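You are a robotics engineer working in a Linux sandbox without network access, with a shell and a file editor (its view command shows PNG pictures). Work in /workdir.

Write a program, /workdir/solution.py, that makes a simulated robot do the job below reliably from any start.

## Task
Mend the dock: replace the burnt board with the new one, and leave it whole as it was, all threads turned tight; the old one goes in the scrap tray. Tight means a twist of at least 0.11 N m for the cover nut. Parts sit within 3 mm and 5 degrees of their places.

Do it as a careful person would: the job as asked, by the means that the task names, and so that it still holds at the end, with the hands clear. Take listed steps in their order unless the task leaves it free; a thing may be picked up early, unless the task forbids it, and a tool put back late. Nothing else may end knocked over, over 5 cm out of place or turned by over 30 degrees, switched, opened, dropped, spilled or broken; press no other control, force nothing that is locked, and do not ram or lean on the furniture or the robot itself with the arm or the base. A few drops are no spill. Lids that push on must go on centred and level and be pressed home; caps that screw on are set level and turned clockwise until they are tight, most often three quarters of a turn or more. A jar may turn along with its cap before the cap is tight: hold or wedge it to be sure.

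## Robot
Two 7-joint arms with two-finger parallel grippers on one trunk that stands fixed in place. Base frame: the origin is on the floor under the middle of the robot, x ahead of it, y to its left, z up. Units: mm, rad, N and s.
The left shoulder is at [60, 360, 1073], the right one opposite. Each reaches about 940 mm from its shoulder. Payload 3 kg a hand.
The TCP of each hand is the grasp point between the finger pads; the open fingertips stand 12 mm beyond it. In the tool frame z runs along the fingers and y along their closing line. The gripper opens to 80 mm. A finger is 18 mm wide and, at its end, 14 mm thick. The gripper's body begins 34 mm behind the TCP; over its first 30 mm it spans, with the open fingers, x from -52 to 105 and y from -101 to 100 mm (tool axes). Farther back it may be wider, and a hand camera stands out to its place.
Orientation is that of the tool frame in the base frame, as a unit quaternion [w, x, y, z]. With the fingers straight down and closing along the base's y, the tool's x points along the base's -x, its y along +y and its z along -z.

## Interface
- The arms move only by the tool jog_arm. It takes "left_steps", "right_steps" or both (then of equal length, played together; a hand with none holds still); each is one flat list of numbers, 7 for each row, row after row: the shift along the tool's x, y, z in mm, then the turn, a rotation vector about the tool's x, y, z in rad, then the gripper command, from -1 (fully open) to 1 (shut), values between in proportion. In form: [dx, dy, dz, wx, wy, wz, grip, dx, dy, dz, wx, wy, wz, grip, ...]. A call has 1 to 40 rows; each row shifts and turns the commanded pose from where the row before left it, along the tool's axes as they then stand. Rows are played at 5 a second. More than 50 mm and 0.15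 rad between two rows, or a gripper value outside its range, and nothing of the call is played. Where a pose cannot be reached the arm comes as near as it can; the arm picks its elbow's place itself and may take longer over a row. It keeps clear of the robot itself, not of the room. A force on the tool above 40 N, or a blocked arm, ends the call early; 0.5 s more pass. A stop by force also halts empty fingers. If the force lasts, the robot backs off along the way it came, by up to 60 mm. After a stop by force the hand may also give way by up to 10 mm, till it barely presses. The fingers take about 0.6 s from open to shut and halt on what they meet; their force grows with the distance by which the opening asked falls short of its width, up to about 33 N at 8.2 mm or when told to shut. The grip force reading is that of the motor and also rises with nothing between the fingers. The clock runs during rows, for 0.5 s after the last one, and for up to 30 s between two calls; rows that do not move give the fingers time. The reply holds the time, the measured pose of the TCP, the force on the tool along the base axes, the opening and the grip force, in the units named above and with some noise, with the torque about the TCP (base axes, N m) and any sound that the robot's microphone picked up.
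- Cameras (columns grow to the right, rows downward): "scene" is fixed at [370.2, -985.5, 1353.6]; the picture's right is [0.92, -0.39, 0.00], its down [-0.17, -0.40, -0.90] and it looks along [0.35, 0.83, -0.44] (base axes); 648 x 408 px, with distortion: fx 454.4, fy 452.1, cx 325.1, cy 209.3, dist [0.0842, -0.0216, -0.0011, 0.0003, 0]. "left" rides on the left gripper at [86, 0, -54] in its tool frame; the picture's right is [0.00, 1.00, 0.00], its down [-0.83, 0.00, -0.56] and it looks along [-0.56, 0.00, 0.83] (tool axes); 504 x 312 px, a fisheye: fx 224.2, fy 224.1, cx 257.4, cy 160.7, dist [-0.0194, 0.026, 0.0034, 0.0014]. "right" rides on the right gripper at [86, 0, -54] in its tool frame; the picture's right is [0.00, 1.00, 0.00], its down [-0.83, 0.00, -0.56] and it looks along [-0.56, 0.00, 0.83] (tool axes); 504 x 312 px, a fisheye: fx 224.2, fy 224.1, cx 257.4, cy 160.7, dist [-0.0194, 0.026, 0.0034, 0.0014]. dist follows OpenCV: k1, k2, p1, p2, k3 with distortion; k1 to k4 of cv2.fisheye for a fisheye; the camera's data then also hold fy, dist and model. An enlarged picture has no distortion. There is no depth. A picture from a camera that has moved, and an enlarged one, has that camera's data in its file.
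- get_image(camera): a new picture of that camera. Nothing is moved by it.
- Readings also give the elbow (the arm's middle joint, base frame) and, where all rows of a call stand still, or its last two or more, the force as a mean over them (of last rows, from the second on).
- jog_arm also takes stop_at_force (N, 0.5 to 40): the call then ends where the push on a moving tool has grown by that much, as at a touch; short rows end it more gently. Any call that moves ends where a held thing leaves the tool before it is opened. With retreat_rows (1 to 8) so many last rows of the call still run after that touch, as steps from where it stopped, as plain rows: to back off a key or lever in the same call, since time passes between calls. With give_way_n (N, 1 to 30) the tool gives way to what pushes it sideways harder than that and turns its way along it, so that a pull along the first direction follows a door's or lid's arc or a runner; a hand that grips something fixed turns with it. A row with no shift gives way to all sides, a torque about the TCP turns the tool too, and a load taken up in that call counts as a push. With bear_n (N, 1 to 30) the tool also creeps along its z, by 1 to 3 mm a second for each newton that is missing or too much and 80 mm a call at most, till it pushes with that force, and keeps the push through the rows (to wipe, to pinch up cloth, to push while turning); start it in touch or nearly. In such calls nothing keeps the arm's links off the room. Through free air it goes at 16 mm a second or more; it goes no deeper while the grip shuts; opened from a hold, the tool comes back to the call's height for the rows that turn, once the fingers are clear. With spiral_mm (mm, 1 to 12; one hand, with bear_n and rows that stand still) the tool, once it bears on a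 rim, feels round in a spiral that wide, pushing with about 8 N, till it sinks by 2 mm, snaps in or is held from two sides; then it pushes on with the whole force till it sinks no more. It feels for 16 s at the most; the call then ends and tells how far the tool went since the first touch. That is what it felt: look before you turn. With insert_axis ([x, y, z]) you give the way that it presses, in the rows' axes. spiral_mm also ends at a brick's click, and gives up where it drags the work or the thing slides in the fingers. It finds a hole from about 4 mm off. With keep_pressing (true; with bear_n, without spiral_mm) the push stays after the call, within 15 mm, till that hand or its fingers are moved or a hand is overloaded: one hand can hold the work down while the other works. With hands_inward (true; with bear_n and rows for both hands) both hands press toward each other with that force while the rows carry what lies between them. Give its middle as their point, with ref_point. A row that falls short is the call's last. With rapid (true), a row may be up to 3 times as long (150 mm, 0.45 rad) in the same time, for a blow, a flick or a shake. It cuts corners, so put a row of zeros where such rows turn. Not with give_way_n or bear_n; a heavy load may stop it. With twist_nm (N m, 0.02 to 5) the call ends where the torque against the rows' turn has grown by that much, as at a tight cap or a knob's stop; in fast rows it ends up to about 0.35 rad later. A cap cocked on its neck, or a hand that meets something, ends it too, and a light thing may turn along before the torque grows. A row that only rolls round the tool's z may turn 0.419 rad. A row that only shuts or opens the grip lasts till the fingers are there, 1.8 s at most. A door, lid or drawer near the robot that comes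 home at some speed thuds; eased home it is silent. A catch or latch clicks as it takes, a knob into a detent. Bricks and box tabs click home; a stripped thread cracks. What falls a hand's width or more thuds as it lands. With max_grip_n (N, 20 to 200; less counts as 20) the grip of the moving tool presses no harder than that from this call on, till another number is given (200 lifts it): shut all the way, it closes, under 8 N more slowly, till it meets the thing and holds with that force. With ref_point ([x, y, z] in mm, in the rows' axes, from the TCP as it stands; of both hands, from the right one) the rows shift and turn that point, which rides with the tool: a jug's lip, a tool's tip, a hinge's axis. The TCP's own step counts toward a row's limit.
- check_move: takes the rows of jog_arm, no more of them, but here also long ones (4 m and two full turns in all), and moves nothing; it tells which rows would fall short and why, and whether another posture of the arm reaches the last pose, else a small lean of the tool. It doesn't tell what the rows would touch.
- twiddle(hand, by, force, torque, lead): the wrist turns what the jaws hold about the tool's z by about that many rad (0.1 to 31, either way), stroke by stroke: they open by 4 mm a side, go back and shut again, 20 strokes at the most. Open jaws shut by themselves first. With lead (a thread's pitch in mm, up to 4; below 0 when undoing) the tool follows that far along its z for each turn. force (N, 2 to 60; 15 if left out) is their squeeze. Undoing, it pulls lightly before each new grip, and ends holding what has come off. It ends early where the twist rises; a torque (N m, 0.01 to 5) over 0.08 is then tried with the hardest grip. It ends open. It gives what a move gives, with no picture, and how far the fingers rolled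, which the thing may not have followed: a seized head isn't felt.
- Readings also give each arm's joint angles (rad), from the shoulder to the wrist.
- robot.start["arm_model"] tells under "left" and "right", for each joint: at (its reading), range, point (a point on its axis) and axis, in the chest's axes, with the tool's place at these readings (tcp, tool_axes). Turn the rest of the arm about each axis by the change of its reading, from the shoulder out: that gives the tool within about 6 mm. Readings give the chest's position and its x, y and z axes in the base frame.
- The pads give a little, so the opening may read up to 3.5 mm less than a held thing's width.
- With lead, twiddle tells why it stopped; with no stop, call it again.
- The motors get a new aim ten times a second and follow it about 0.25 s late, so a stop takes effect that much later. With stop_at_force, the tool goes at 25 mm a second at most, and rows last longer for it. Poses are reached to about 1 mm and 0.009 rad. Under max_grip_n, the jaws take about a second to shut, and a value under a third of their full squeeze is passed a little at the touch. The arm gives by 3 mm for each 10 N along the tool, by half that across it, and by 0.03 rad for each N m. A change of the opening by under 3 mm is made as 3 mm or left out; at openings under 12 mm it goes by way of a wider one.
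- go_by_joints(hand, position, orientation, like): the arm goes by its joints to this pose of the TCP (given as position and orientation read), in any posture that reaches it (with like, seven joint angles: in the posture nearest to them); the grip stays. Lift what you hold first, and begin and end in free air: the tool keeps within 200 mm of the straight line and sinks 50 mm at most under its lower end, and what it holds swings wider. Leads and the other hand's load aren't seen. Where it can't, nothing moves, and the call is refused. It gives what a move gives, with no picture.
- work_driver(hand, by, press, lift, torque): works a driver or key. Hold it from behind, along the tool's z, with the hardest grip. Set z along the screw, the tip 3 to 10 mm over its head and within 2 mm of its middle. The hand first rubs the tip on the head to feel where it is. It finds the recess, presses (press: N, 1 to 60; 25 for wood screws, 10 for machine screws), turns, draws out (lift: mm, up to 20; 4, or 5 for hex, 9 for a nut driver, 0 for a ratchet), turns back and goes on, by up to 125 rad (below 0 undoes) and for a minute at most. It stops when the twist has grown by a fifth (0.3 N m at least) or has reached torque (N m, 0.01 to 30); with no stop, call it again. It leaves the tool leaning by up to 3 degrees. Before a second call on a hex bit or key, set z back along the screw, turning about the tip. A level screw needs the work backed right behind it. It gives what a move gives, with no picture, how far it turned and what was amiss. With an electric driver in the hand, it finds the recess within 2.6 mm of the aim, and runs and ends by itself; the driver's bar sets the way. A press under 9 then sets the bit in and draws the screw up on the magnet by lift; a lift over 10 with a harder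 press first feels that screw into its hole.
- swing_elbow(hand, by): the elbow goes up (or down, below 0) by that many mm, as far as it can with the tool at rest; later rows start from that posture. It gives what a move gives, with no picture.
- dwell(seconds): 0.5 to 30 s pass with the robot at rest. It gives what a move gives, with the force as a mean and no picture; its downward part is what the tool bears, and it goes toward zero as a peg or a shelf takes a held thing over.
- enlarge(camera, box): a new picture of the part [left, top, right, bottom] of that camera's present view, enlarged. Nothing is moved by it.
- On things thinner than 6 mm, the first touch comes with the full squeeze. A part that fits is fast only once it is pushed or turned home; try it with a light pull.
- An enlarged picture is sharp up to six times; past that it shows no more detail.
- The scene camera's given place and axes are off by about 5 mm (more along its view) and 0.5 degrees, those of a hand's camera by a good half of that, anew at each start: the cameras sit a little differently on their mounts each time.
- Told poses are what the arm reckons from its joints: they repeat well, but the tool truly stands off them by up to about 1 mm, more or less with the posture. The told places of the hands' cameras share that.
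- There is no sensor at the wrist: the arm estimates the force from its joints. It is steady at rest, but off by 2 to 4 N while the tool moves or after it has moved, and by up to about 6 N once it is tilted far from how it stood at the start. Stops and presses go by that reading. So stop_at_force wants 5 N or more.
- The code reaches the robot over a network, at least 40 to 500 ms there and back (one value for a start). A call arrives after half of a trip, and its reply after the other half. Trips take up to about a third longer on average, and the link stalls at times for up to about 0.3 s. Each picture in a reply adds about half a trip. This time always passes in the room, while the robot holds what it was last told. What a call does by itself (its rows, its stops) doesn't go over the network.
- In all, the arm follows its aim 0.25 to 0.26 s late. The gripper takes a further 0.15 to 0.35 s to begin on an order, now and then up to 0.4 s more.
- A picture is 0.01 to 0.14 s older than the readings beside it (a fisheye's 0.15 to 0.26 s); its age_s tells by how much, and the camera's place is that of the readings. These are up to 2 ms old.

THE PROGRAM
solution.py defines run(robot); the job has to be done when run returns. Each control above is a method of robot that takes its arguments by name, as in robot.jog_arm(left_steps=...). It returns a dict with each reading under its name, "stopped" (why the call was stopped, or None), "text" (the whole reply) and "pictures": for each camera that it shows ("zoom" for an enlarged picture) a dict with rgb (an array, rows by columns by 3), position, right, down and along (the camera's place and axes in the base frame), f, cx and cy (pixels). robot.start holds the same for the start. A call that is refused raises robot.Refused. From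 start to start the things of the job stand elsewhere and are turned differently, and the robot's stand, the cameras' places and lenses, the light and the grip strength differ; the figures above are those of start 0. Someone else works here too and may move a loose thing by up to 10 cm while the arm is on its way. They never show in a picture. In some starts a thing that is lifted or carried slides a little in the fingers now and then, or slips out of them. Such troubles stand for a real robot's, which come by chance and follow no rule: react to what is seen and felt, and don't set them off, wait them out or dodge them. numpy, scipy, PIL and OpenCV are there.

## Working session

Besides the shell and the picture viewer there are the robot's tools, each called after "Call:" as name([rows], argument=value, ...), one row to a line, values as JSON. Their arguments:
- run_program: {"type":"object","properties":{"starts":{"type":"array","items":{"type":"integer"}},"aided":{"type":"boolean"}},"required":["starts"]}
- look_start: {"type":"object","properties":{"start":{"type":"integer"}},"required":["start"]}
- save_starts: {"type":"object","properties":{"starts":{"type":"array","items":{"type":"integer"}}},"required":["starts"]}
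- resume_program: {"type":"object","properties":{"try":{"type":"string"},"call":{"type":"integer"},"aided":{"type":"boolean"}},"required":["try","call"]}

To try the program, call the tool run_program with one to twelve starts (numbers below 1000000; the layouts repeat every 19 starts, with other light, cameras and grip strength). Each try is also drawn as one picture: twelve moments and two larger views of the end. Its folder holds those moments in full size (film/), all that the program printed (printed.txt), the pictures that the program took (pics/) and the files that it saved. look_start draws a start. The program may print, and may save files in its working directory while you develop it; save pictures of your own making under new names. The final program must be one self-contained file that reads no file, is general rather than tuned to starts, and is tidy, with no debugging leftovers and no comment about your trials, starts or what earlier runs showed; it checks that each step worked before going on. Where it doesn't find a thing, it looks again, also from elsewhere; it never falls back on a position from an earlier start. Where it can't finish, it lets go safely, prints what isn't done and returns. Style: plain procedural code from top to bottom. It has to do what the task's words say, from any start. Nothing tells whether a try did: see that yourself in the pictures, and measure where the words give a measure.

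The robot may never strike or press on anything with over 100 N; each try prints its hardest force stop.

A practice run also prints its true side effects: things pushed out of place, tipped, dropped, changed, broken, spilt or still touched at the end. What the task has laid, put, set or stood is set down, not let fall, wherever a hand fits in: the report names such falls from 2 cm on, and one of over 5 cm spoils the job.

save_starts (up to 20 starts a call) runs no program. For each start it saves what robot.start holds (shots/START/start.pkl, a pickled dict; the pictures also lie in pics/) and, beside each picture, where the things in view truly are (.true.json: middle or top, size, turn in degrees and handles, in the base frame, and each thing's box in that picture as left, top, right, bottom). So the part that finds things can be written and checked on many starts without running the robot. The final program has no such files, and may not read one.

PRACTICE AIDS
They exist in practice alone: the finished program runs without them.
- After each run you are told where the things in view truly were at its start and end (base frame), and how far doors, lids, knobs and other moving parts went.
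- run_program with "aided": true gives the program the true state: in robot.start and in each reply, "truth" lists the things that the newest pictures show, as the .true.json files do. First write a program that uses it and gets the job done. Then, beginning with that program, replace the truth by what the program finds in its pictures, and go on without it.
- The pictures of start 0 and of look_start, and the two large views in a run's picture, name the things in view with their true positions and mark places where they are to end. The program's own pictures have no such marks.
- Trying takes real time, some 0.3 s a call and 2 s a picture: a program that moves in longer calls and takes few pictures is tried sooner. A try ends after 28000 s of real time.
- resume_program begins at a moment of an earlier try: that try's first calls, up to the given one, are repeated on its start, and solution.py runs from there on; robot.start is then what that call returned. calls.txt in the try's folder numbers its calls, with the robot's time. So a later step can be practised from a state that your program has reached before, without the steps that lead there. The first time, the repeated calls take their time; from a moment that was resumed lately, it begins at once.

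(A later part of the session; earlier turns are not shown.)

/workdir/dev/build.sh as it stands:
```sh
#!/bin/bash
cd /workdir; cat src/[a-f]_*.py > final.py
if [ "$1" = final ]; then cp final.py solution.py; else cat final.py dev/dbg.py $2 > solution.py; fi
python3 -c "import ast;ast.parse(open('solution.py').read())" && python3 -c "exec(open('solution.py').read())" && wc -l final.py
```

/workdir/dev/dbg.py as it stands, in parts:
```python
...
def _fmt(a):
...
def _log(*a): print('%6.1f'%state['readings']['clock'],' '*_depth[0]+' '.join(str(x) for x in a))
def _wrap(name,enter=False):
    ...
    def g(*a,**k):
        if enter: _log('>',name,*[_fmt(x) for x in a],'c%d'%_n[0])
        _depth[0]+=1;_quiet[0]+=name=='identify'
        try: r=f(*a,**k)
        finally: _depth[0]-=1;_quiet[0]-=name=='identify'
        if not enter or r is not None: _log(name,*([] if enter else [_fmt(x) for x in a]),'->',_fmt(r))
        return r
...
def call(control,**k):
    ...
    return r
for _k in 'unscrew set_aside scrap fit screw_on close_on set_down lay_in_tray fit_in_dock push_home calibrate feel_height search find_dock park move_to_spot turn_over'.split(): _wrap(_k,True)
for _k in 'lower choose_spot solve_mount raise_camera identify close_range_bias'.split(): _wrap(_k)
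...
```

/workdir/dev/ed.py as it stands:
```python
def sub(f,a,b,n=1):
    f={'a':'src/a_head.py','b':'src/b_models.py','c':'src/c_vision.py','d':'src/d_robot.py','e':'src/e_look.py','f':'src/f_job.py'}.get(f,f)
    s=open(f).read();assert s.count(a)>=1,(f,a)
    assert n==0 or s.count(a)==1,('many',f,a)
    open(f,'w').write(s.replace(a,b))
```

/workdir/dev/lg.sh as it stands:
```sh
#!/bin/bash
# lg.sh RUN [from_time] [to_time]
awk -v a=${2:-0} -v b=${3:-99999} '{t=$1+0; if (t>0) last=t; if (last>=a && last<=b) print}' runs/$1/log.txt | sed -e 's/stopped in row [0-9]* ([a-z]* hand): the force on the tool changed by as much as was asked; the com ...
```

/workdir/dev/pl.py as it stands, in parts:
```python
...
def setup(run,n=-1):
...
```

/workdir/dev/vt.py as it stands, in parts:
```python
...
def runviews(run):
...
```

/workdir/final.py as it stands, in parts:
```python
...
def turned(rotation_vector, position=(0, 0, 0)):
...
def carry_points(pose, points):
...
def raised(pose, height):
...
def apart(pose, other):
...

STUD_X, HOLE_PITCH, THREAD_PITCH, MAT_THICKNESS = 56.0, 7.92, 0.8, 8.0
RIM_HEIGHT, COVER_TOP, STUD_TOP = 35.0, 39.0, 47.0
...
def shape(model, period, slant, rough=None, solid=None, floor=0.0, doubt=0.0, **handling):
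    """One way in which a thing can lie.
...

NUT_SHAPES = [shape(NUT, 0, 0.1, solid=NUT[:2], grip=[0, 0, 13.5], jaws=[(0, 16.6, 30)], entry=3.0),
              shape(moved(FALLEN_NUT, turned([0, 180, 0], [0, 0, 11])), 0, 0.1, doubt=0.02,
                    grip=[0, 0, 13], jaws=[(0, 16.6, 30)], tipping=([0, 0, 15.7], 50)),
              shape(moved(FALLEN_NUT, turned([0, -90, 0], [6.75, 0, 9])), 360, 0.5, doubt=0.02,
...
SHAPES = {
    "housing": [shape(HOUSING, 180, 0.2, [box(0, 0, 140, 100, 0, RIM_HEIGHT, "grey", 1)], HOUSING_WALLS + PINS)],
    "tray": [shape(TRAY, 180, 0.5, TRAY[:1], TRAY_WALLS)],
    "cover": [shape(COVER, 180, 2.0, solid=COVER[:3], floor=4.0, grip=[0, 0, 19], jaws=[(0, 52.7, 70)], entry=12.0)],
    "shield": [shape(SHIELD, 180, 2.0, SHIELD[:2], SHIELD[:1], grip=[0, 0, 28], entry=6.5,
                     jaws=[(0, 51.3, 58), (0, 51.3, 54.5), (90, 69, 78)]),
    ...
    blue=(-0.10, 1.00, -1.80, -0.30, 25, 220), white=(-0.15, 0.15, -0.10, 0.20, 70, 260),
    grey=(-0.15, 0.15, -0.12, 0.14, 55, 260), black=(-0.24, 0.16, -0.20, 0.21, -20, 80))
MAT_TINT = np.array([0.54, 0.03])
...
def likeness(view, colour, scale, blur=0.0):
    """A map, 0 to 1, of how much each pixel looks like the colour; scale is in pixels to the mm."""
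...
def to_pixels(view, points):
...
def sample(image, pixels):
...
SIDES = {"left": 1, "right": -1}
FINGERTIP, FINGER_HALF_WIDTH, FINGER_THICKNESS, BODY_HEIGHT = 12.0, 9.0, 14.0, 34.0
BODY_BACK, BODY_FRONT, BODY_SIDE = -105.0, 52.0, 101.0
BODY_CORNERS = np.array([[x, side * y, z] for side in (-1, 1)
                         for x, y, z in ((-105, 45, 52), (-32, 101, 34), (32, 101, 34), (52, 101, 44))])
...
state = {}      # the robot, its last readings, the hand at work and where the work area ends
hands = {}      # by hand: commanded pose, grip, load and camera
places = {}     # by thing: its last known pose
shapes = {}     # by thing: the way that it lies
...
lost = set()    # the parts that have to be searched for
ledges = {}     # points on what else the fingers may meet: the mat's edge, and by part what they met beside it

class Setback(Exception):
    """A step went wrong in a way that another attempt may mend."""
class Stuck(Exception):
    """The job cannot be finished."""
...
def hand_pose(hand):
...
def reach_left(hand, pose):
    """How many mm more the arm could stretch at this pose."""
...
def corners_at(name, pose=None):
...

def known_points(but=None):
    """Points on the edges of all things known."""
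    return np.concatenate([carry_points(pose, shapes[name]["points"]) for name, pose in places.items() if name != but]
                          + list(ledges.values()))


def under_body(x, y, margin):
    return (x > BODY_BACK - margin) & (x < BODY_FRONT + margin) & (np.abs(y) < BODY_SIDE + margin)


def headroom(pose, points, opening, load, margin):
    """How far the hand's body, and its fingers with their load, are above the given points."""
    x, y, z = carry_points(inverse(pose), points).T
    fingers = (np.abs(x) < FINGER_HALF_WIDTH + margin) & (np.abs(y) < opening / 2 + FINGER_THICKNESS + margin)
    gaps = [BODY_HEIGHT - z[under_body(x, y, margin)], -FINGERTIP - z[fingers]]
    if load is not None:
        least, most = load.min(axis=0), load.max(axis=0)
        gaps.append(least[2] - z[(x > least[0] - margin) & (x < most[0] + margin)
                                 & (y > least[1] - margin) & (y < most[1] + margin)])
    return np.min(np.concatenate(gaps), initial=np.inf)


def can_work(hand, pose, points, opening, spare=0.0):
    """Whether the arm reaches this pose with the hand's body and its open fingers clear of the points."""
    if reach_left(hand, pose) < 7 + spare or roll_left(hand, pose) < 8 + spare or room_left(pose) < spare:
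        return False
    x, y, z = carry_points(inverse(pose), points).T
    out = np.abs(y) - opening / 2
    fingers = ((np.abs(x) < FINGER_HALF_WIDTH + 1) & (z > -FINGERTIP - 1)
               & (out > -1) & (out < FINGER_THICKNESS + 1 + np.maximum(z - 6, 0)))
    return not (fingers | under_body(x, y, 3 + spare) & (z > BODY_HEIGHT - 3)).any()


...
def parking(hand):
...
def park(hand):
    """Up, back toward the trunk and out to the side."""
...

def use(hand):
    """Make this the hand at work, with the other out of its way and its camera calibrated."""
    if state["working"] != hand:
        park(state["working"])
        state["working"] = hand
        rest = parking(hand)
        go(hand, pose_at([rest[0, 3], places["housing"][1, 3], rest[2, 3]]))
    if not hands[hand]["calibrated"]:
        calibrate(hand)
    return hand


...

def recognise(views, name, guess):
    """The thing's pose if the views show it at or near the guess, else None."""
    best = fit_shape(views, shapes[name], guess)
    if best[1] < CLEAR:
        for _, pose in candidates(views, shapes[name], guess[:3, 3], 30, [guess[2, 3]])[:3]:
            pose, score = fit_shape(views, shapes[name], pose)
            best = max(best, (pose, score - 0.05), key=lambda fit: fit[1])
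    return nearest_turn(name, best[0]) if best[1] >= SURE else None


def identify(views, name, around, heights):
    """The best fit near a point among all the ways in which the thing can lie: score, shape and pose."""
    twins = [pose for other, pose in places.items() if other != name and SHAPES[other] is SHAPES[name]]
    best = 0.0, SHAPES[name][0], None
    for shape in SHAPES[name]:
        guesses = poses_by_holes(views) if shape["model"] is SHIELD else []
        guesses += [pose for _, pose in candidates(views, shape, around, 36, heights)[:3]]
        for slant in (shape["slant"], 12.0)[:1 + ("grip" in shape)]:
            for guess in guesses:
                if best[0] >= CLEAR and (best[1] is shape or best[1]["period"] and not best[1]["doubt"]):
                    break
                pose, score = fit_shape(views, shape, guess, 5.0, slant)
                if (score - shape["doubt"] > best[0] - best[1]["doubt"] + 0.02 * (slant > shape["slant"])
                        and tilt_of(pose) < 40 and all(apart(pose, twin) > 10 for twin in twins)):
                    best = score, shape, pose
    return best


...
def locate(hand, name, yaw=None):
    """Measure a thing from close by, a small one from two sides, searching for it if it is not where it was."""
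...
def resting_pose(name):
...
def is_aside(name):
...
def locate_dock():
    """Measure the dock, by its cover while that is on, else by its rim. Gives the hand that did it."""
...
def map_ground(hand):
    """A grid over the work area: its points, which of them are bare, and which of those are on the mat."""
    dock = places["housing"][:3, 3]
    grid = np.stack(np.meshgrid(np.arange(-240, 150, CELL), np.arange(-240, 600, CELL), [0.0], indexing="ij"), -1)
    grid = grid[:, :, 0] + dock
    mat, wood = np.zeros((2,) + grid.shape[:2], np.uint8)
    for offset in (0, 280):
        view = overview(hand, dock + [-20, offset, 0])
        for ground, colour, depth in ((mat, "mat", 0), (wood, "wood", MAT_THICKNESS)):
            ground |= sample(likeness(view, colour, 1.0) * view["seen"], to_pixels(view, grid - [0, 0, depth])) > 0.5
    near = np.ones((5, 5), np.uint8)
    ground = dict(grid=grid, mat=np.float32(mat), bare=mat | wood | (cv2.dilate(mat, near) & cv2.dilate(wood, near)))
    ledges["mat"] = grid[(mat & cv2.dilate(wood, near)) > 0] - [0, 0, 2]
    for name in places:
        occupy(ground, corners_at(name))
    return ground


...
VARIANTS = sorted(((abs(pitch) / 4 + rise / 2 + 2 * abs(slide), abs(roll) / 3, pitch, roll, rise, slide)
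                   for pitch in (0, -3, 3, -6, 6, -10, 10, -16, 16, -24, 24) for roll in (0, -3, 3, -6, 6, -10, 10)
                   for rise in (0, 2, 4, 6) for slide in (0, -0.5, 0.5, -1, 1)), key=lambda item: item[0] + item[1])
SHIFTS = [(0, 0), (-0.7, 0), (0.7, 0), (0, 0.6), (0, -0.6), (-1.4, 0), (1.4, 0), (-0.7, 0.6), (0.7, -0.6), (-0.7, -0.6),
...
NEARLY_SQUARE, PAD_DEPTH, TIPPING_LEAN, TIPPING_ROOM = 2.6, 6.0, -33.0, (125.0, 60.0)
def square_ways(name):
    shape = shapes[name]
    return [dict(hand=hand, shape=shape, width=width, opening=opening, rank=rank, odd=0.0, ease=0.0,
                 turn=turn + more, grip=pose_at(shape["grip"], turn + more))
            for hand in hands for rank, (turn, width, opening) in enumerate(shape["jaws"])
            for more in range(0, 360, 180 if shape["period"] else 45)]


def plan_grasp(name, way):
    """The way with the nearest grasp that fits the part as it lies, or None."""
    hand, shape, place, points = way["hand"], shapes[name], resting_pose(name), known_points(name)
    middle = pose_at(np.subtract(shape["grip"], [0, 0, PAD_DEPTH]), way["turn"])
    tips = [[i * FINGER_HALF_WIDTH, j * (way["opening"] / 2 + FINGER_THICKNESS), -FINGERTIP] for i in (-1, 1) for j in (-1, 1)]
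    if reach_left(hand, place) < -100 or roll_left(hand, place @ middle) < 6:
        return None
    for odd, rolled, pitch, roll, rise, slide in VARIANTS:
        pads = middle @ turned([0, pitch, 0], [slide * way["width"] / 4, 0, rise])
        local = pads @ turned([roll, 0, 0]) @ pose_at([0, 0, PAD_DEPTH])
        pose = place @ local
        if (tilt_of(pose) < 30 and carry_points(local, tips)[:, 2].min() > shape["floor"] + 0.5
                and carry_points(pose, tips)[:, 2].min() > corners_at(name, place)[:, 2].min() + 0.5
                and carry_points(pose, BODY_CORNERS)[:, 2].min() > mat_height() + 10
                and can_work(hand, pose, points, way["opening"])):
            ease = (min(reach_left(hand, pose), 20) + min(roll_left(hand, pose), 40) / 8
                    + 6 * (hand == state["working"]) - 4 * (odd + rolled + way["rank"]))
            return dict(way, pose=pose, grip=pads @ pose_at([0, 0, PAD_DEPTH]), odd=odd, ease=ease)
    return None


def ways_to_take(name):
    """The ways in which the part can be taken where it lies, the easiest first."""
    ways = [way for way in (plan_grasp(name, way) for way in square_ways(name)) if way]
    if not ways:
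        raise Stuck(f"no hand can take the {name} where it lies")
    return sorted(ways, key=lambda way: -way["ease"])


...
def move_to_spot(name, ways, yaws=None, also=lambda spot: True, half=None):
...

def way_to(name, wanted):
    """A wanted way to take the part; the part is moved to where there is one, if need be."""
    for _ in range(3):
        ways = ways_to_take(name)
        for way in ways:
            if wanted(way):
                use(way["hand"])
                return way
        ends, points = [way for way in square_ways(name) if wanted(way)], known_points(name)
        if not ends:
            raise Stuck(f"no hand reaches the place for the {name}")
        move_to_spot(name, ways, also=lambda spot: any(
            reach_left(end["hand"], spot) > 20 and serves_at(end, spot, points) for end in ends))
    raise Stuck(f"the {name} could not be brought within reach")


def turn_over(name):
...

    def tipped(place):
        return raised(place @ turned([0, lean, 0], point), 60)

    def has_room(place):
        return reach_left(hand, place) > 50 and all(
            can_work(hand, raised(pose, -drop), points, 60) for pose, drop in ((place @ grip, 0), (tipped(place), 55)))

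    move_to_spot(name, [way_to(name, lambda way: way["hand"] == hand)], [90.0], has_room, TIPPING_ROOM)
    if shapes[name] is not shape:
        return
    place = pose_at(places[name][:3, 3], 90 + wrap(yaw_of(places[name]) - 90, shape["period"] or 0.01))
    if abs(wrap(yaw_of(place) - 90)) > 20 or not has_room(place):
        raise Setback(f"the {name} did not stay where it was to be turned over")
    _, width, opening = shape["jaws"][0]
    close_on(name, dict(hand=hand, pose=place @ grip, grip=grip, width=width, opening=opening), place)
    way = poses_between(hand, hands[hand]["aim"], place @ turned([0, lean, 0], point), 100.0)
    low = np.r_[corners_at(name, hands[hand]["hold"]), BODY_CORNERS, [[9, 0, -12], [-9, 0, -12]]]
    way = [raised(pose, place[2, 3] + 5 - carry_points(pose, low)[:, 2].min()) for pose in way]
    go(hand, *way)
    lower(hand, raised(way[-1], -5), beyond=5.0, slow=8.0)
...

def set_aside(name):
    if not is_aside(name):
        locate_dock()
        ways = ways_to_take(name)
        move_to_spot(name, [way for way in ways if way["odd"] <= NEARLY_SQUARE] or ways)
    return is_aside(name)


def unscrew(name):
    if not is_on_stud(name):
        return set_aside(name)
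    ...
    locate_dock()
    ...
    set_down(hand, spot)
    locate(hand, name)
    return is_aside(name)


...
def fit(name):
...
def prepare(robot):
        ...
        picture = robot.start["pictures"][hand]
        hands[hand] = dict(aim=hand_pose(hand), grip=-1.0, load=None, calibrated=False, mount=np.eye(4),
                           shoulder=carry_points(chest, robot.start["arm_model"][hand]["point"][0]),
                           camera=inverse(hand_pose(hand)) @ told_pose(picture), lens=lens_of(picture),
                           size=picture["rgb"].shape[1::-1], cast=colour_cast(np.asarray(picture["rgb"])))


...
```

```bash
cd /workdir && cat > /tmp/e1.py <<'E'
exec(open('dev/ed.py').read())
# hand model
sub('d','''FINGERTIP, FINGER_HALF_WIDTH, FINGER_THICKNESS, BODY_HEIGHT = 12.0, 9.0, 14.0, 34.0
BODY_BACK, BODY_FRONT, BODY_SIDE = -105.0, 52.0, 101.0
''','''FINGERTIP, FINGER_HALF_WIDTH, FINGER_THICKNESS = 12.0, 9.0, 14.0
# The hand's body and its camera as boxes: back, front, half width and height over the grasp point.
BODY = ((-32, 32, 101, 34), (-32, 52, 101, 44), (-105, 0, 30, 44), (-105, 52, 101, 60))
''')
sub('d','''def known_points(but=None):
    """Points on the edges of all things known."""
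    return np.concatenate([carry_points(pose, shapes[name]["points"]) for name, pose in places.items() if name != but]
                          + list(ledges.values()))


def under_body(x, y, margin):
    return (x > BODY_BACK - margin) & (x < BODY_FRONT + margin) & (np.abs(y) < BODY_SIDE + margin)
''','''def known_points(*but):
    """Points on the edges of all things known."""
    return np.concatenate([carry_points(pose, shapes[name]["points"]) for name, pose in places.items() if name not in but]
                          + list(ledges.values()))


def body_gaps(x, y, z, margin):
    """How far the hand's body is above those of the points, given in its frame, that lie under it."""
    return np.concatenate([height - z[(x > back - margin) & (x < front + margin) & (np.abs(y) < side + margin)]
                           for back, front, side, height in BODY])
''')
sub('d','gaps = [BODY_HEIGHT - z[under_body(x, y, margin)], -FINGERTIP - z[fingers]]','gaps = [body_gaps(x, y, z, margin), -FINGERTIP - z[fingers]]')
sub('d','''(out < FINGER_THICKNESS + 1 + np.maximum(z - 6, 0)))
    return not (fingers | under_body(x, y, 3 + spare) & (z > BODY_HEIGHT - 3)).any()''','''(out < FINGER_THICKNESS + 1 + 0.75 * np.maximum(z - 4, 0)))
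    return not fingers.any() and (body_gaps(x, y, z, 3 + spare) > 3).all()''')
sub('d',"what else the fingers may meet: the mat's edge, and","what else the fingers may meet: the mat's edge, the foam pad, and")
# shield grip
sub('b','grip=[0, 0, 28], entry=6.5','grip=[0, 0, 24.5], entry=6.5')
# pad
sub('c','''    grey=(-0.15, 0.15, -0.12, 0.14, 55, 260), black=(-0.24, 0.16, -0.20, 0.21, -20, 80))''','''    grey=(-0.15, 0.15, -0.12, 0.14, 55, 260), black=(-0.24, 0.16, -0.20, 0.21, -20, 80),
    pink=(-0.46, -0.21, -0.12, 0.07, 90, 260))''')
sub('b','STUD_X, HOLE_PITCH, THREAD_PITCH, MAT_THICKNESS = 56.0, 7.92, 0.8, 8.0','STUD_X, HOLE_PITCH, THREAD_PITCH, MAT_THICKNESS, PAD_THICKNESS = 56.0, 7.92, 0.8, 8.0, 8.0')
sub('e','''    mat, wood = np.zeros((2,) + grid.shape[:2], np.uint8)''','''    mat, wood, pad = np.zeros((3,) + grid.shape[:2], np.uint8)''')
sub('e','''        for ground, colour, depth in ((mat, "mat", 0), (wood, "wood", MAT_THICKNESS)):
            ground |= sample(likeness(view, colour, 1.0) * view["seen"], to_pixels(view, grid - [0, 0, depth])) > 0.5''','''        for ground, colour, height in ((mat, "mat", 0), (wood, "wood", -MAT_THICKNESS), (pad, "pink", PAD_THICKNESS)):
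            ground |= sample(likeness(view, colour, 1.0) * view["seen"], to_pixels(view, grid + [0, 0, height])) > 0.5''')
sub('e','''    ledges["mat"] = grid[(mat & cv2.dilate(wood, near)) > 0] - [0, 0, 2]
''','''    ledges["mat"] = grid[(mat & cv2.dilate(wood, near)) > 0] - [0, 0, 2]
    ledges["pad"] = grid[cv2.morphologyEx(pad, cv2.MORPH_OPEN, near) > 0] + [0, 0, PAD_THICKNESS - 1]
''')
E
python3 /tmp/e1.py; grep -n "BODY_HEIGHT\|under_body\|BODY_BACK" src/*.py dev/*.py | grep -v src_v
cat > /tmp/pad.py <<'E'
exec(open('/workdir/dev/pl.py').read())
import glob,os
for d in sorted(glob.glob('/workdir/runs/019*')+glob.glob('/workdir/runs/020*')):
    run=os.path.basename(d);meta=runviews(run)
    n=[m['n'] for m in meta if m['file'] and 'zoom' not in m['file'] and 'new board' in m['places']][1]
    ledges.clear();setup(run,n);p=ledges['pad']
    for k in ('cover','shield','burnt board','left nut','right nut'): places.pop(k)
    t=time.time();w=ways_to_take('new board');t=time.time()-t
    del ledges['pad'];w0=ways_to_take('new board')
    print(run,len(p)*9,p.min(0),np.ptp(p,axis=0),[(x['hand'][0],x['turn'],x['odd']) for x in w],[(x['hand'][0],x['turn'],x['odd']) for x in w0],'%.1f'%t)
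E
OMP_NUM_THREADS=1 python3 /tmp/pad.py
```

```text
019_start10 2376 [604.43 161.36 865.3 ] [30. 75.  0.] [('l', 0, 0.0), ('l', 180, 0.0), ('r', 0, 2.5), ('r', 180, 2.5)] [('l', 0, 0.0), ('l', 180, 0.0), ('r', 0, 2.5), ('r', 180, 2.5)] 0.0
019_start11 1629 [675.38  56.96 865.5 ] [30. 54.  0.] [('l', 0, 0.0), ('l', 180, 0.0), ('r', 0, 5.0), ('r', 180, 5.0)] [('l', 0, 0.0), ('l', 180, 0.0), ('r', 0, 5.0), ('r', 180, 5.0)] 0.1
019_start12 2214 [684.6  327.29 865.6 ] [30. 66.  0.] [('l', 180, 2.0), ('l', 0, 2.0)] [('l', 180, 2.0), ('l', 0, 2.0)] 0.3
019_start13 2457 [702.99 104.44 864.9 ] [30. 75.  0.] [('l', 180, 0.0), ('l', 0, 0.0), ('r', 0, 0.0)] [('l', 180, 0.0), ('l', 0, 0.0), ('r', 0, 0.0)] 0.0
019_start14 2214 [692.82 203.95 865.2 ] [27. 78.  0.] [('l', 0, 0.0)] [('l', 0, 0.0)] 0.0
019_start15 2394 [739.43  65.06 864.9 ] [27. 78.  0.] [('l', 180, 0.0), ('r', 0, 0.75)] [('l', 180, 0.0), ('r', 0, 0.75)] 0.0
019_start16 2331 [604.51 166.94 865.3 ] [27. 75.  0.] [('l', 0, 0.0), ('l', 180, 0.0), ('r', 180, 2.5), ('r', 0, 2.5)] [('l', 0, 0.0), ('l', 180, 0.0), ('r', 180, 2.5), ('r', 0, 2.5)] 0.0
019_start4 2331 [774.83 293.75 865.5 ] [30. 75.  0.] [('l', 0, 0.0), ('l', 180, 0.0)] [('l', 0, 0.0), ('l', 180, 0.0)] 0.0
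019_start5 2223 [600.25 161.93 865.1 ] [27. 75.  0.] [('l', 0, 0.0)] [('l', 0, 0.0)] 0.2
019_start7 2466 [703.26 116.78 865.1 ] [33. 78.  0.] [('l', 0, 0.0), ('l', 180, 0.0), ('r', 0, 0.0), ('r', 180, 0.0)] [('l', 0, 0.0), ('l', 180, 0.0), ('r', 0, 0.0), ('r', 180, 0.0)] 0.0
019_start8 2475 [727.03 123.07 865.3 ] [30. 78.  0.] [('l', 0, 0.0), ('l', 180, 0.0)] [('l', 0, 0.0), ('l', 180, 0.0)] 0.0
019_start9 2340 [574.97 165.61 865.1 ] [27. 75.  0.] [('l', 180, 0.0), ('l', 0, 0.0), ('r', 0, 0.0), ('r', 180, 0.0)] [('l', 180, 0.0), ('l', 0, 0.0), ('r', 0, 0.0), ('r', 180, 0.0)] 0.0
020_start17 2313 [672.43 291.36 865.5 ] [30. 75.  0.] [('l', 0, 0.0), ('l', 180, 0.0)] [('l', 0, 0.0), ('l', 180, 0.0)] 0.0
020_start18 1089 [592.87 173.35 865.2 ] [27. 36.  0.] [('l', 180, 0.0), ('l', 0, 0.0), ('r', 0, 0.0), ('r', 180, 0.0)] [('l', 180, 0.0), ('l', 0, 0.0), ('r', 0, 0.0), ('r', 180, 0.0)] 0.0
020_start20 2403 [617.72 248.66 865.6 ] [27. 78.  0.] [('l', 0, 0.0), ('l', 180, 1.5)] [('l', 0, 0.0), ('l', 180, 1.5)] 0.0
020_start22 2466 [705.23 250.97 865.2 ] [30. 78.  0.] [('l', 0, 0.0), ('l', 180, 0.0)] [('l', 0, 0.0), ('l', 180, 0.0)] 0.0
020_start23 2367 [776.63 293.1  866.1 ] [30. 75.  0.] [('l', 0, 0.0), ('l', 180, 0.0)] [('l', 0, 0.0), ('l', 180, 0.0)] 0.0
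020_start25 2367 [670.82 124.3  864.7 ] [30. 75.  0.] [('l', 0, 4.0), ('r', 0, 2.5), ('r', 180, 2.5), ('l', 180, 5.0)] [('l', 0, 4.0), ('r', 0, 2.5), ('r', 180, 2.5), ('l', 180, 5.0)] 0.0
020_start27 2475 [729.43 121.51 865.1 ] [30. 78.  0.] [('l', 0, 0.0), ('l', 180, 0.0)] [('l', 0, 0.0), ('l', 180, 0.0)] 0.0
020_start28 2412 [574.59 161.77 864.7 ] [27. 78.  0.] [('l', 180, 0.0), ('l', 0, 0.0), ('r', 0, 0.0), ('r', 180, 0.0)] [('l', 180, 0.0), ('l', 0, 0.0), ('r', 0, 0.0), ('r', 180, 0.0)] 0.0
020_start31 2061 [687.38 327.49 865.4 ] [27. 66.  0.] [('l', 180, 1.75), ('l', 0, 1.75)] [('l', 180, 1.75), ('l', 0, 1.75)] 0.3
020_start33 2340 [693.01 204.16 865.8 ] [30. 78.  0.] [('l', 0, 0.0)] [('l', 0, 0.0)] 0.0
020_start35 2412 [603.74 165.61 865.4 ] [27. 78.  0.] [('l', 0, 0.0), ('l', 180, 0.0), ('r', 180, 2.5), ('r', 0, 2.5)] [('l', 0, 0.0), ('l', 180, 0.0), ('r', 180, 2.5), ('r', 0, 2.5)] 0.0
020_start5 2178 [600.3  161.96 865.2 ] [27. 72.  0.] [('l', 0, 0.0)] [('l', 0, 0.0)] 0.2
```

```bash
cd /workdir && cat > /tmp/e2.py <<'E'
exec(open('dev/ed.py').read())
sub('f','''for pitch in (0, -3, 3, -6, 6, -10, 10, -16, 16, -24, 24) for roll in (0, -3, 3, -6, 6, -10, 10)
                   for rise in (0, 2, 4, 6) for slide in (0, -0.5, 0.5, -1, 1)), key=lambda item: item[0] + item[1])''',
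'''for pitch in (0, -3, 3, -6, 6, -10, 10, -16, 16, -24, 24, -32, 32)
                   for roll in (0, -3, 3, -6, 6, -10, 10) for rise in (0, 2, 4, 6) for slide in (0, -0.5, 0.5, -1, 1)),
                  key=lambda item: item[0] + item[1])''')
sub('f','for more in range(0, 360, 180 if shape["period"] else 45)]','for more in np.arange(0, 360, 180 if shape["period"] else 22.5)]')
sub('f','''def plan_grasp(name, way):
    """The way with the nearest grasp that fits the part as it lies, or None."""
    hand, shape, place, points = way["hand"], shapes[name], resting_pose(name), known_points(name)
''','''def plan_grasp(name, way, *ignored):
    """The way with the nearest grasp that fits the part as it lies, or None."""
    hand, shape, place, points = way["hand"], shapes[name], resting_pose(name), known_points(name, *ignored)
    points = points[(np.linalg.norm(points - place[:3, 3], axis=1) < 170)]
''')
sub('f','''def ways_to_take(name):
    """The ways in which the part can be taken where it lies, the easiest first."""
    ways = [way for way in (plan_grasp(name, way) for way in square_ways(name)) if way]
    if not ways:
        raise Stuck(f"no hand can take the {name} where it lies")
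    return sorted(ways, key=lambda way: -way["ease"])
''','''def ways_to_take(name, *ignored):
    """The ways in which the part can be taken where it lies, the easiest first."""
    ways = [way for way in (plan_grasp(name, way, *ignored) for way in square_ways(name)) if way]
    return sorted(ways, key=lambda way: -way["ease"])
''')
sub('f','''def way_to(name, wanted):
    """A wanted way to take the part; the part is moved to where there is one, if need be."""
    for _ in range(3):
        ways = ways_to_take(name)
''','''def make_room(name):
    """Move away a loose part that keeps the hand from this one."""
    loose = sorted((other for other in places if other != name and "grip" in shapes[other] and is_aside(other)),
                   key=lambda other: apart(places[other], places[name]))
    for count, other in enumerate(loose, 1):
        ways = ways_to_take(other) if ways_to_take(name, *loose[:count]) else []
        if ways:
            move_to_spot(other, ways, also=lambda spot: apart(spot, places[name]) > 150)
            raise Setback(f"the {other} lay in the way of the {name}")
    raise Stuck(f"no hand can take the {name} where it lies")


def way_to(name, wanted):
    """A wanted way to take the part; the part is moved to where there is one, if need be."""
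    for _ in range(3):
        ways = ways_to_take(name) or make_room(name)
''')
sub('f','''def set_aside(name):
    if not is_aside(name):
        locate_dock()
        ways = ways_to_take(name)
        move_to_spot(name, [way for way in ways if way["odd"] <= NEARLY_SQUARE] or ways)
    return is_aside(name)
''','''def lies_free(name):
    """Whether the part lies beside the dock and reaches over no other thing."""
    outlines = {thing: cv2.convexHull(np.float32(corners_at(thing)[:, :2])) for thing in places}
    return is_aside(name) and all(cv2.intersectConvexConvex(outlines[name], outline)[0] < 1
                                  for thing, outline in outlines.items() if thing != name)


def set_aside(name):
    if not lies_free(name):
        locate_dock()
        ways = ways_to_take(name) or make_room(name)
        move_to_spot(name, [way for way in ways if way["odd"] <= NEARLY_SQUARE] or ways)
    return lies_free(name)
''')
sub('f','''    locate(hand, name)
    return is_aside(name)
''','''    locate(hand, name)
    return lies_free(name)
''')
sub('f','''    def has_room(place):
        return reach_left(hand, place) > 50 and all(
            can_work(hand, raised(pose, -drop), points, 60) for pose, drop in ((place @ grip, 0), (tipped(place), 55)))
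''','''    def has_room(place, spare=6.0):
        return reach_left(hand, place) > 45 + 2 * spare and all(
            can_work(hand, pose, points, 60, spare) for pose in (place @ grip, raised(place @ turned([0, lean, 0], point), 5)))
''')
sub('f','''    def tipped(place):
        return raised(place @ turned([0, lean, 0], point), 60)

''','')
sub('f','or not has_room(place):','or not has_room(place, 0.0):')
sub('b','''grip=[0, 0, 13.5], jaws=[(0, 16.6, 30)], entry=3.0)''','''grip=[0, 0, 13.5], jaws=NUT_JAWS, entry=3.0)''')
sub('b','''grip=[0, 0, 13], jaws=[(0, 16.6, 30)], tipping''','''grip=[0, 0, 13], jaws=NUT_JAWS, tipping''')
sub('b','NUT_SHAPES = [','NUT_JAWS = [(0, 16.6, 30), (0, 16.6, 23)]\nNUT_SHAPES = [')
# twins
sub('e','''def recognise(views, name, guess):''','''def is_twin_at(name, pose):
    """Whether this is the place of the other nut."""
    return any(other != name and SHAPES[other] is SHAPES[name] and apart(pose, place) < 10 for other, place in places.items())


def recognise(views, name, guess):''')
sub('e','''            best = max(best, (pose, score - 0.05), key=lambda fit: fit[1])
''','''            best = max(best, (pose, 0.0 if is_twin_at(name, pose) else score - 0.05), key=lambda fit: fit[1])
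''')
sub('e','''    twins = [pose for other, pose in places.items() if other != name and SHAPES[other] is SHAPES[name]]
''','')
sub('e','all(apart(pose, twin) > 10 for twin in twins)','not is_twin_at(name, pose)')
# posture
sub('d','''def use(hand):
    """Make this the hand at work, with the other out of its way and its camera calibrated."""
    if state["working"] != hand:
        park(state["working"])
        state["working"] = hand
        rest = parking(hand)
''','''def unwind(hand):
    """Park the hand and bring its arm back to the posture that it had at the start."""
    park(hand)
    try:
        call("go_by_joints", hand=hand, position=state["readings"][hand + "_position"],
             orientation=state["readings"][hand + "_orientation"], like=hands[hand]["posture"])
    except state["robot"].Refused:
        print(f"The {hand} arm keeps its posture.")
    hands[hand]["aim"] = hand_pose(hand)


def use(hand):
    """Make this the hand at work, with the other out of its way, its elbow up and its camera calibrated."""
    twisted = abs(state["readings"][hand + "_joint angles"][2]) > 1.0
    if state["working"] != hand:
        park(state["working"])
    if twisted:
        unwind(hand)
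    if state["working"] != hand or twisted:
        state["working"] = hand
        rest = parking(hand)
''')
sub('f','''calibrated=False, mount=np.eye(4),
''','''calibrated=False, mount=np.eye(4),
                           posture=list(robot.start[hand + "_joint angles"]),
''')
sub('dev/dbg.py',"""        if enter: _log('>',name,*[_fmt(x) for x in a],'c%d'%_n[0])""","""        if enter: _log('>',name,*[_fmt(x) for x in a],'c%d'%_n[0],'q3=%.2f'%state['readings'][state['working']+'_joint angles'][2])""")
sub('dev/dbg.py',"move_to_spot turn_over'","move_to_spot turn_over make_room unwind'")
E
python3 /tmp/e2.py; dev/build.sh; dev/lg.sh 020_start27 | grep -n "DROP\|TRUTH\|identify\|Setback\|Stopped\|turn_over" | tail -30; dev/lg.sh 020_start33 | grep -n "DROP\|TRUTH\|identify\|Setback\|Stopped\|turn_over" | tail -30
```

```text
1779 final.py
22:  53.2  identify v9 tray [ 686.43 -134.49  858.1 ] [858.1] -> (0.91, tray, [689.7 -135.4 859.2 y70.7 t2.0])
24:  58.2  identify v11 new board [724.43 277.51 855.1 ] [855.1 870.1 894.1] -> (0.89, new board, [728.9 280.6 849.7 y-156.0 t0.4])
35:DROP ('left nut', ('unscrew', 'left nut')) row 14 at 691.8 125.4 887.2 y-16.9 t0.2 c50
36: 278.1   TRUTH [{'centre': [697.0, 120.0, 863.0], 'yaw': -95.0, 'tilt': 0}, {'centre': [720.0, -35.0, 902.0], 'yaw': -90.0, 'tilt': 0}]
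37:Setback: the left nut slipped out of the fingers.
39: 285.4  identify v18 left nut [697.79 117.35 855.37] [855.37 870.37 894.37] -> (0.78, left nut, [701.2 118.6 853.8 y-0.0 t0.0])
40: 285.4  identify v19 left nut [671.79 119.35 894.37] [855.37 870.37 894.37] -> (0.78, left nut, [701.1 118.6 853.9 y-0.0 t0.0])
41: 285.4  identify v20 left nut [671.79  25.35 855.37] [855.37 870.37 894.37] -> (0.40, left nut#2, [678.8 47.7 854.1 y6.4 t31.9])
42: 285.4  identify v21 left nut [671.79  59.35 855.37] [855.37 870.37 894.37] -> (0.36, left nut#2, [668.1 60.7 870.6 y2.3 t20.6])
43: 285.4  identify v22 left nut [647.79  71.35 894.37] [855.37 870.37 894.37] -> (0.39, left nut#2, [685.3 59.3 844.3 y9.4 t35.1])
44: 303.0  identify v23+24 left nut [701.07 118.61 853.92] [850.37 858.37 866.37 874.37 885.37 897.37] -> (0.86, left nut, [696.5 119.3 858.6 y-0.0 t0.0])
59:DROP ('right nut', ('unscrew', 'right nut')) row 11 at 710.8 101.5 926.6 y31.7 t0.5 c85
60: 523.6   TRUTH [{'centre': [697.0, 120.0, 863.0], 'yaw': -95.0, 'tilt': 0}, {'centre': [708.0, 84.0, 905.0], 'yaw': -52.0, 'tilt': 45}]
61:Setback: the right nut slipped out of the fingers.
63: 530.3  identify v31 right nut [708.77  81.6  894.28] [855.28 870.28 894.28] -> (0.72, left nut#1, [710.9 121.9 844.7 y2.0 t24.5])
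64: 530.3  identify v32 right nut [696.77 117.6  855.28] [855.28 870.28 894.28] -> (0.76, left nut#2, [719.7 121.6 824.3 y2.9 t0.1])
65: 530.3  identify v33 right nut [746.77  79.6  855.28] [855.28 870.28 894.28] -> (0.75, left nut#2, [710.2 83.3 893.2 y11.4 t1.4])
66: 530.3  identify v34 right nut [662.77  51.6  870.28] [855.28 870.28 894.28] -> (0.51, left nut#2, [700.3 85.1 901.8 y19.0 t38.3])
67: 530.3  identify v35 right nut [846.77 201.6  894.28] [855.28 870.28 894.28] -> (0.58, left nut, [835.8 200.1 898.8 y1.0 t33.7])
68: 547.2  identify v36+37 right nut [719.68 121.6  824.27] [850.28 858.28 866.28 874.28 885.28 897.28] -> (0.57, left nut#1, [741.2 85.5 856.7 y0.1 t39.2])
72:Stopped: no hand can take the right nut where it lies. Not done: unscrew the right nut; lift off the cover; lift off the shield; scrap the burnt board; fit the new board;
271:1215.2  identify v129 left nut [671.54 263.85 856.48] [856.48 871.48 895.48] -> (0.89, left nut#2, [674.0 264.2 850.7 y-14.1 t0.6])
272:1215.2  identify v130 left nut [645.54 163.85 895.48] [856.48 871.48 895.48] -> (0.00, left nut, None)
273:1215.2  identify v131 left nut [671.54 151.85 871.48] [856.48 871.48 895.48] -> (0.00, left nut, None)
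274:1215.2  identify v132 left nut [743.54 143.85 856.48] [856.48 871.48 895.48] -> (0.29, left nut#2, [790.1 163.6 895.1 y-94.6 t0.1])
275:1215.2  identify v133 left nut [701.54 163.85 895.48] [856.48 871.48 895.48] -> (0.00, left nut, None)
276:1227.9  identify v134+135 left nut [674.01 264.21 850.69] [851.48 859.48 867.48 875.48 886.48 898.48] -> (0.80, left nut#2, [667.8 263.8 858.2 y-13.7 t1.0])
278:1227.9  > turn_over left nut c429
297:1321.5  identify v143 left nut [689.54 457.65 856.48] [856.48 871.48 895.48] -> (0.93, left nut, [701.5 457.1 844.5 y-0.0 t0.0])
298:1331.8  identify v144+145 left nut [701.55 457.05 844.54] [851.48 859.48 867.48 875.48 886.48 898.48] -> (0.84, left nut, [696.1 457.0 850.8 y0.0 t0.0])
320:1551.5  > turn_over right nut c507
327:DROP ('right nut', ('screw_on', 'right nut')) row 32 at 694.2 455.4 885.3 y87.4 t0.3 c524
328:1596.9     TRUTH [{'centre': [696.0, 139.0, 902.0], 'yaw': 112.0, 'tilt': 0}, {'centre': [686.0, 432.0, 855.0], 'yaw': -92.0, 'tilt': 180}]
329:Setback: the right nut slipped out of the fingers.
331:1604.8  identify v162 right nut [676.18 431.46 856.36] [856.36 871.36 895.36] -> (0.94, left nut#1, [690.3 431.2 844.6 y-0.0 t0.1])
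332:1604.8  identify v163 right nut [650.18 435.46 895.36] [856.36 871.36 895.36] -> (0.92, left nut#1, [690.8 431.3 844.1 y-0.0 t0.0])
333:1604.8  identify v164 right nut [796.18 351.46 895.36] [856.36 871.36 895.36] -> (0.71, left nut, [815.5 381.1 878.1 y0.6 t36.9])
334:1604.8  identify v165 right nut [828.18 337.46 871.36] [856.36 871.36 895.36] -> (0.71, left nut, [818.5 380.2 876.5 y1.0 t33.3])
335:1604.8  identify v166 right nut [794.18 385.46 895.36] [856.36 871.36 895.36] -> (0.76, left nut, [814.8 381.2 878.7 y0.6 t36.2])
336:1620.3  identify v167+168 right nut [690.33 431.22 844.57] [851.36 859.36 867.36 875.36 886.36 898.36] -> (0.84, left nut#1, [685.2 432.1 850.9 y-0.0 t0.1])
338:1620.3  > turn_over right nut c538
354:1713.0  identify v176 right nut [765.72 475.1  856.36] [856.36 871.36 895.36] -> (0.57, left nut#1, [780.1 476.7 846.5 y5.2 t37.9])
355:1713.0  identify v177 right nut [737.72 473.1  895.36] [856.36 871.36 895.36] -> (0.55, left nut#1, [788.0 479.2 840.7 y0.0 t0.0])
356:1713.0  identify v178 right nut [803.72 367.1  895.36] [856.36 871.36 895.36] -> (0.31, left nut#1, [807.9 387.2 892.0 y1.9 t38.2])
357:1713.0  identify v179 right nut [833.72 341.1  871.36] [856.36 871.36 895.36] -> (0.29, left nut#1, [838.2 378.9 864.8 y0.0 t0.0])
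358:1727.8  identify v180+181 right nut [780.11 476.71 846.47] [851.36 859.36 867.36 875.36 886.36 898.36] -> (0.68, left nut#2, [779.0 480.5 852.2 y-146.2 t30.8])
360:1727.8  > turn_over right nut c584
375:Setback: the right nut slipped out of the fingers.
377:1790.9  identify v189 right nut [699.72 441.19 856.36] [856.36 871.36 895.36] -> (0.94, left nut, [710.0 440.0 845.3 y0.0 t0.0])
378:1801.3  identify v190+191 right nut [710.   440.01 845.3 ] [851.36 859.36 867.36 875.36 886.36 898.36] -> (0.81, left nut, [705.7 440.8 851.2 y0.0 t0.0])
402:2032.7  identify v204 tray [712.2  -70.29 859.58] [859.58] -> (0.84, tray, [714.6 -68.2 861.5 y15.9 t0.6])
```

```bash
cd /workdir && OMP_NUM_THREADS=1 python3 dev/sv.py /tmp/m/a.png raw 020_start27:31,33,36 020_start33:176,180,181; dev/lg.sh 020_start33 1620 1790 | cut -c1-150
```

```text
1620.3  identify v167+168 right nut [690.33 431.22 844.57] [851.36 859.36 867.36 875.36 886.36 898.36] -> (0.84, left nut#1, [685.2 432.1 850.9 y-0.0 
1620.3 > screw_on right nut c538
1620.3  > turn_over right nut c538
1620.3   > move_to_spot right nut 1 ways ..  (125.00, 60.00) c538
1633.7    choose_spot right nut 1 ways ..  (125.00, 60.00) -> ({left turn0 op30 odd0.0 tilt0}, [769.4 466.4 851.4 y90.0 t0.0])
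1643.3      fit v171+172 left nut#1 685.4 432.0 850.9 y-0.0 t0.1 s0.85
1643.3    > close_on right nut {left turn0 op30 odd0.0 tilt0} [769.4 466.4 851.4 y90.0 t0.0] False c546
1654.2     lower left [685.4 432.0 863.9 y-0.0 t0.0] -> 0.14
1657.2    > set_down left [769.4 466.4 851.4 y90.0 t0.0] c553
1666.8        stop: touch  770.0 466.6 864.6 y90.3 t0.2 16.8 F [0.3, 0.4, -2.6]
1666.8     lower left [769.4 466.4 865.0 y90.0 t0.0] -> -0.40
1676.8      fit v173+174 left nut#1 771.7 467.1 850.6 y90.3 t0.1 s0.84
1676.8   > close_on right nut {left turnNone op30 oddNone tilt33} [771.7 467.1 850.6 y90.0 t0.0] c562
1689.7    lower left [771.7 467.1 866.3 y90.0 t33.0] -> 0.22
1699.9      stop: touch  771.8 467.8 865.4 y89.8 t50.2 16.8 F [0.5, 3.1, -0.5]
1699.9   lower left [771.7 467.1 865.2 y90.0 t50.0] -> 0.22
1707.2 screw_on -> False
1707.2 > search left right nut [771.72 467.1  850.58] c573
1713.0  identify v176 right nut [765.72 475.1  856.36] [856.36 871.36 895.36] -> (0.57, left nut#1, [780.1 476.7 846.5 y5.2 t37.9])
1713.0  identify v177 right nut [737.72 473.1  895.36] [856.36 871.36 895.36] -> (0.55, left nut#1, [788.0 479.2 840.7 y0.0 t0.0])
1713.0  identify v178 right nut [803.72 367.1  895.36] [856.36 871.36 895.36] -> (0.31, left nut#1, [807.9 387.2 892.0 y1.9 t38.2])
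1713.0  identify v179 right nut [833.72 341.1  871.36] [856.36 871.36 895.36] -> (0.29, left nut#1, [838.2 378.9 864.8 y0.0 t0.0])
1727.8  identify v180+181 right nut [780.11 476.71 846.47] [851.36 859.36 867.36 875.36 886.36 898.36] -> (0.68, left nut#2, [779.0 480.5 852.2 y-146.
1727.8 > screw_on right nut c584
1727.8  > turn_over right nut c584
1727.8   > move_to_spot right nut 1 ways ..  (125.00, 60.00) c584
1742.9    choose_spot right nut 1 ways ..  (125.00, 60.00) -> ({left turn0 op30 odd2.75 tilt28}, [685.4 466.4 851.4 y90.0 t0.0])
1752.3      fit v184+185 left nut#2 779.4 481.0 852.3 y-143.3 t32.5 s0.65
1752.3      fit v184+185 left nut#2 776.0 477.9 850.5 y-76.0 t0.6 s0.56
1752.3      fit v184+185 left nut#2 775.9 477.6 850.3 y176.7 t1.2 s0.72
1752.3      fit v184+185 left nut#2 775.2 477.7 850.1 y-7.9 t0.3 s0.63
1762.7      fit v186+187 left nut#2 775.8 477.4 850.3 y177.4 t0.5 s0.70
1762.7      fit v186+187 left nut#2 775.8 477.4 850.3 y177.7 t0.5 s0.69
1762.7      fit v186+187 left nut#2 775.8 477.6 850.3 y-75.7 t0.7 s0.55
1762.7      fit v186+187 left nut#2 775.3 477.1 849.8 y-12.5 t0.9 s0.62
1762.7    > close_on right nut {left turn0 op30 odd0.0 tilt0} [685.4 466.4 851.4 y90.0 t0.0] False c596
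1774.9     lower left [775.8 477.4 864.3 y177.4 t0.0] -> 0.53
1777.9    > set_down left [685.4 466.4 851.4 y90.0 t0.0] c603
1782.6       stop: the held thing left the tool; the commanded pose is now the   733.9 473.0 886.2 y-54.7 t0.3 0.0 F [1.6, 1.3, -1.8]
Setback: the right nut slipped out of the fingers.
1785.8 > search left right nut [733.72 473.19 859.36] c606
```

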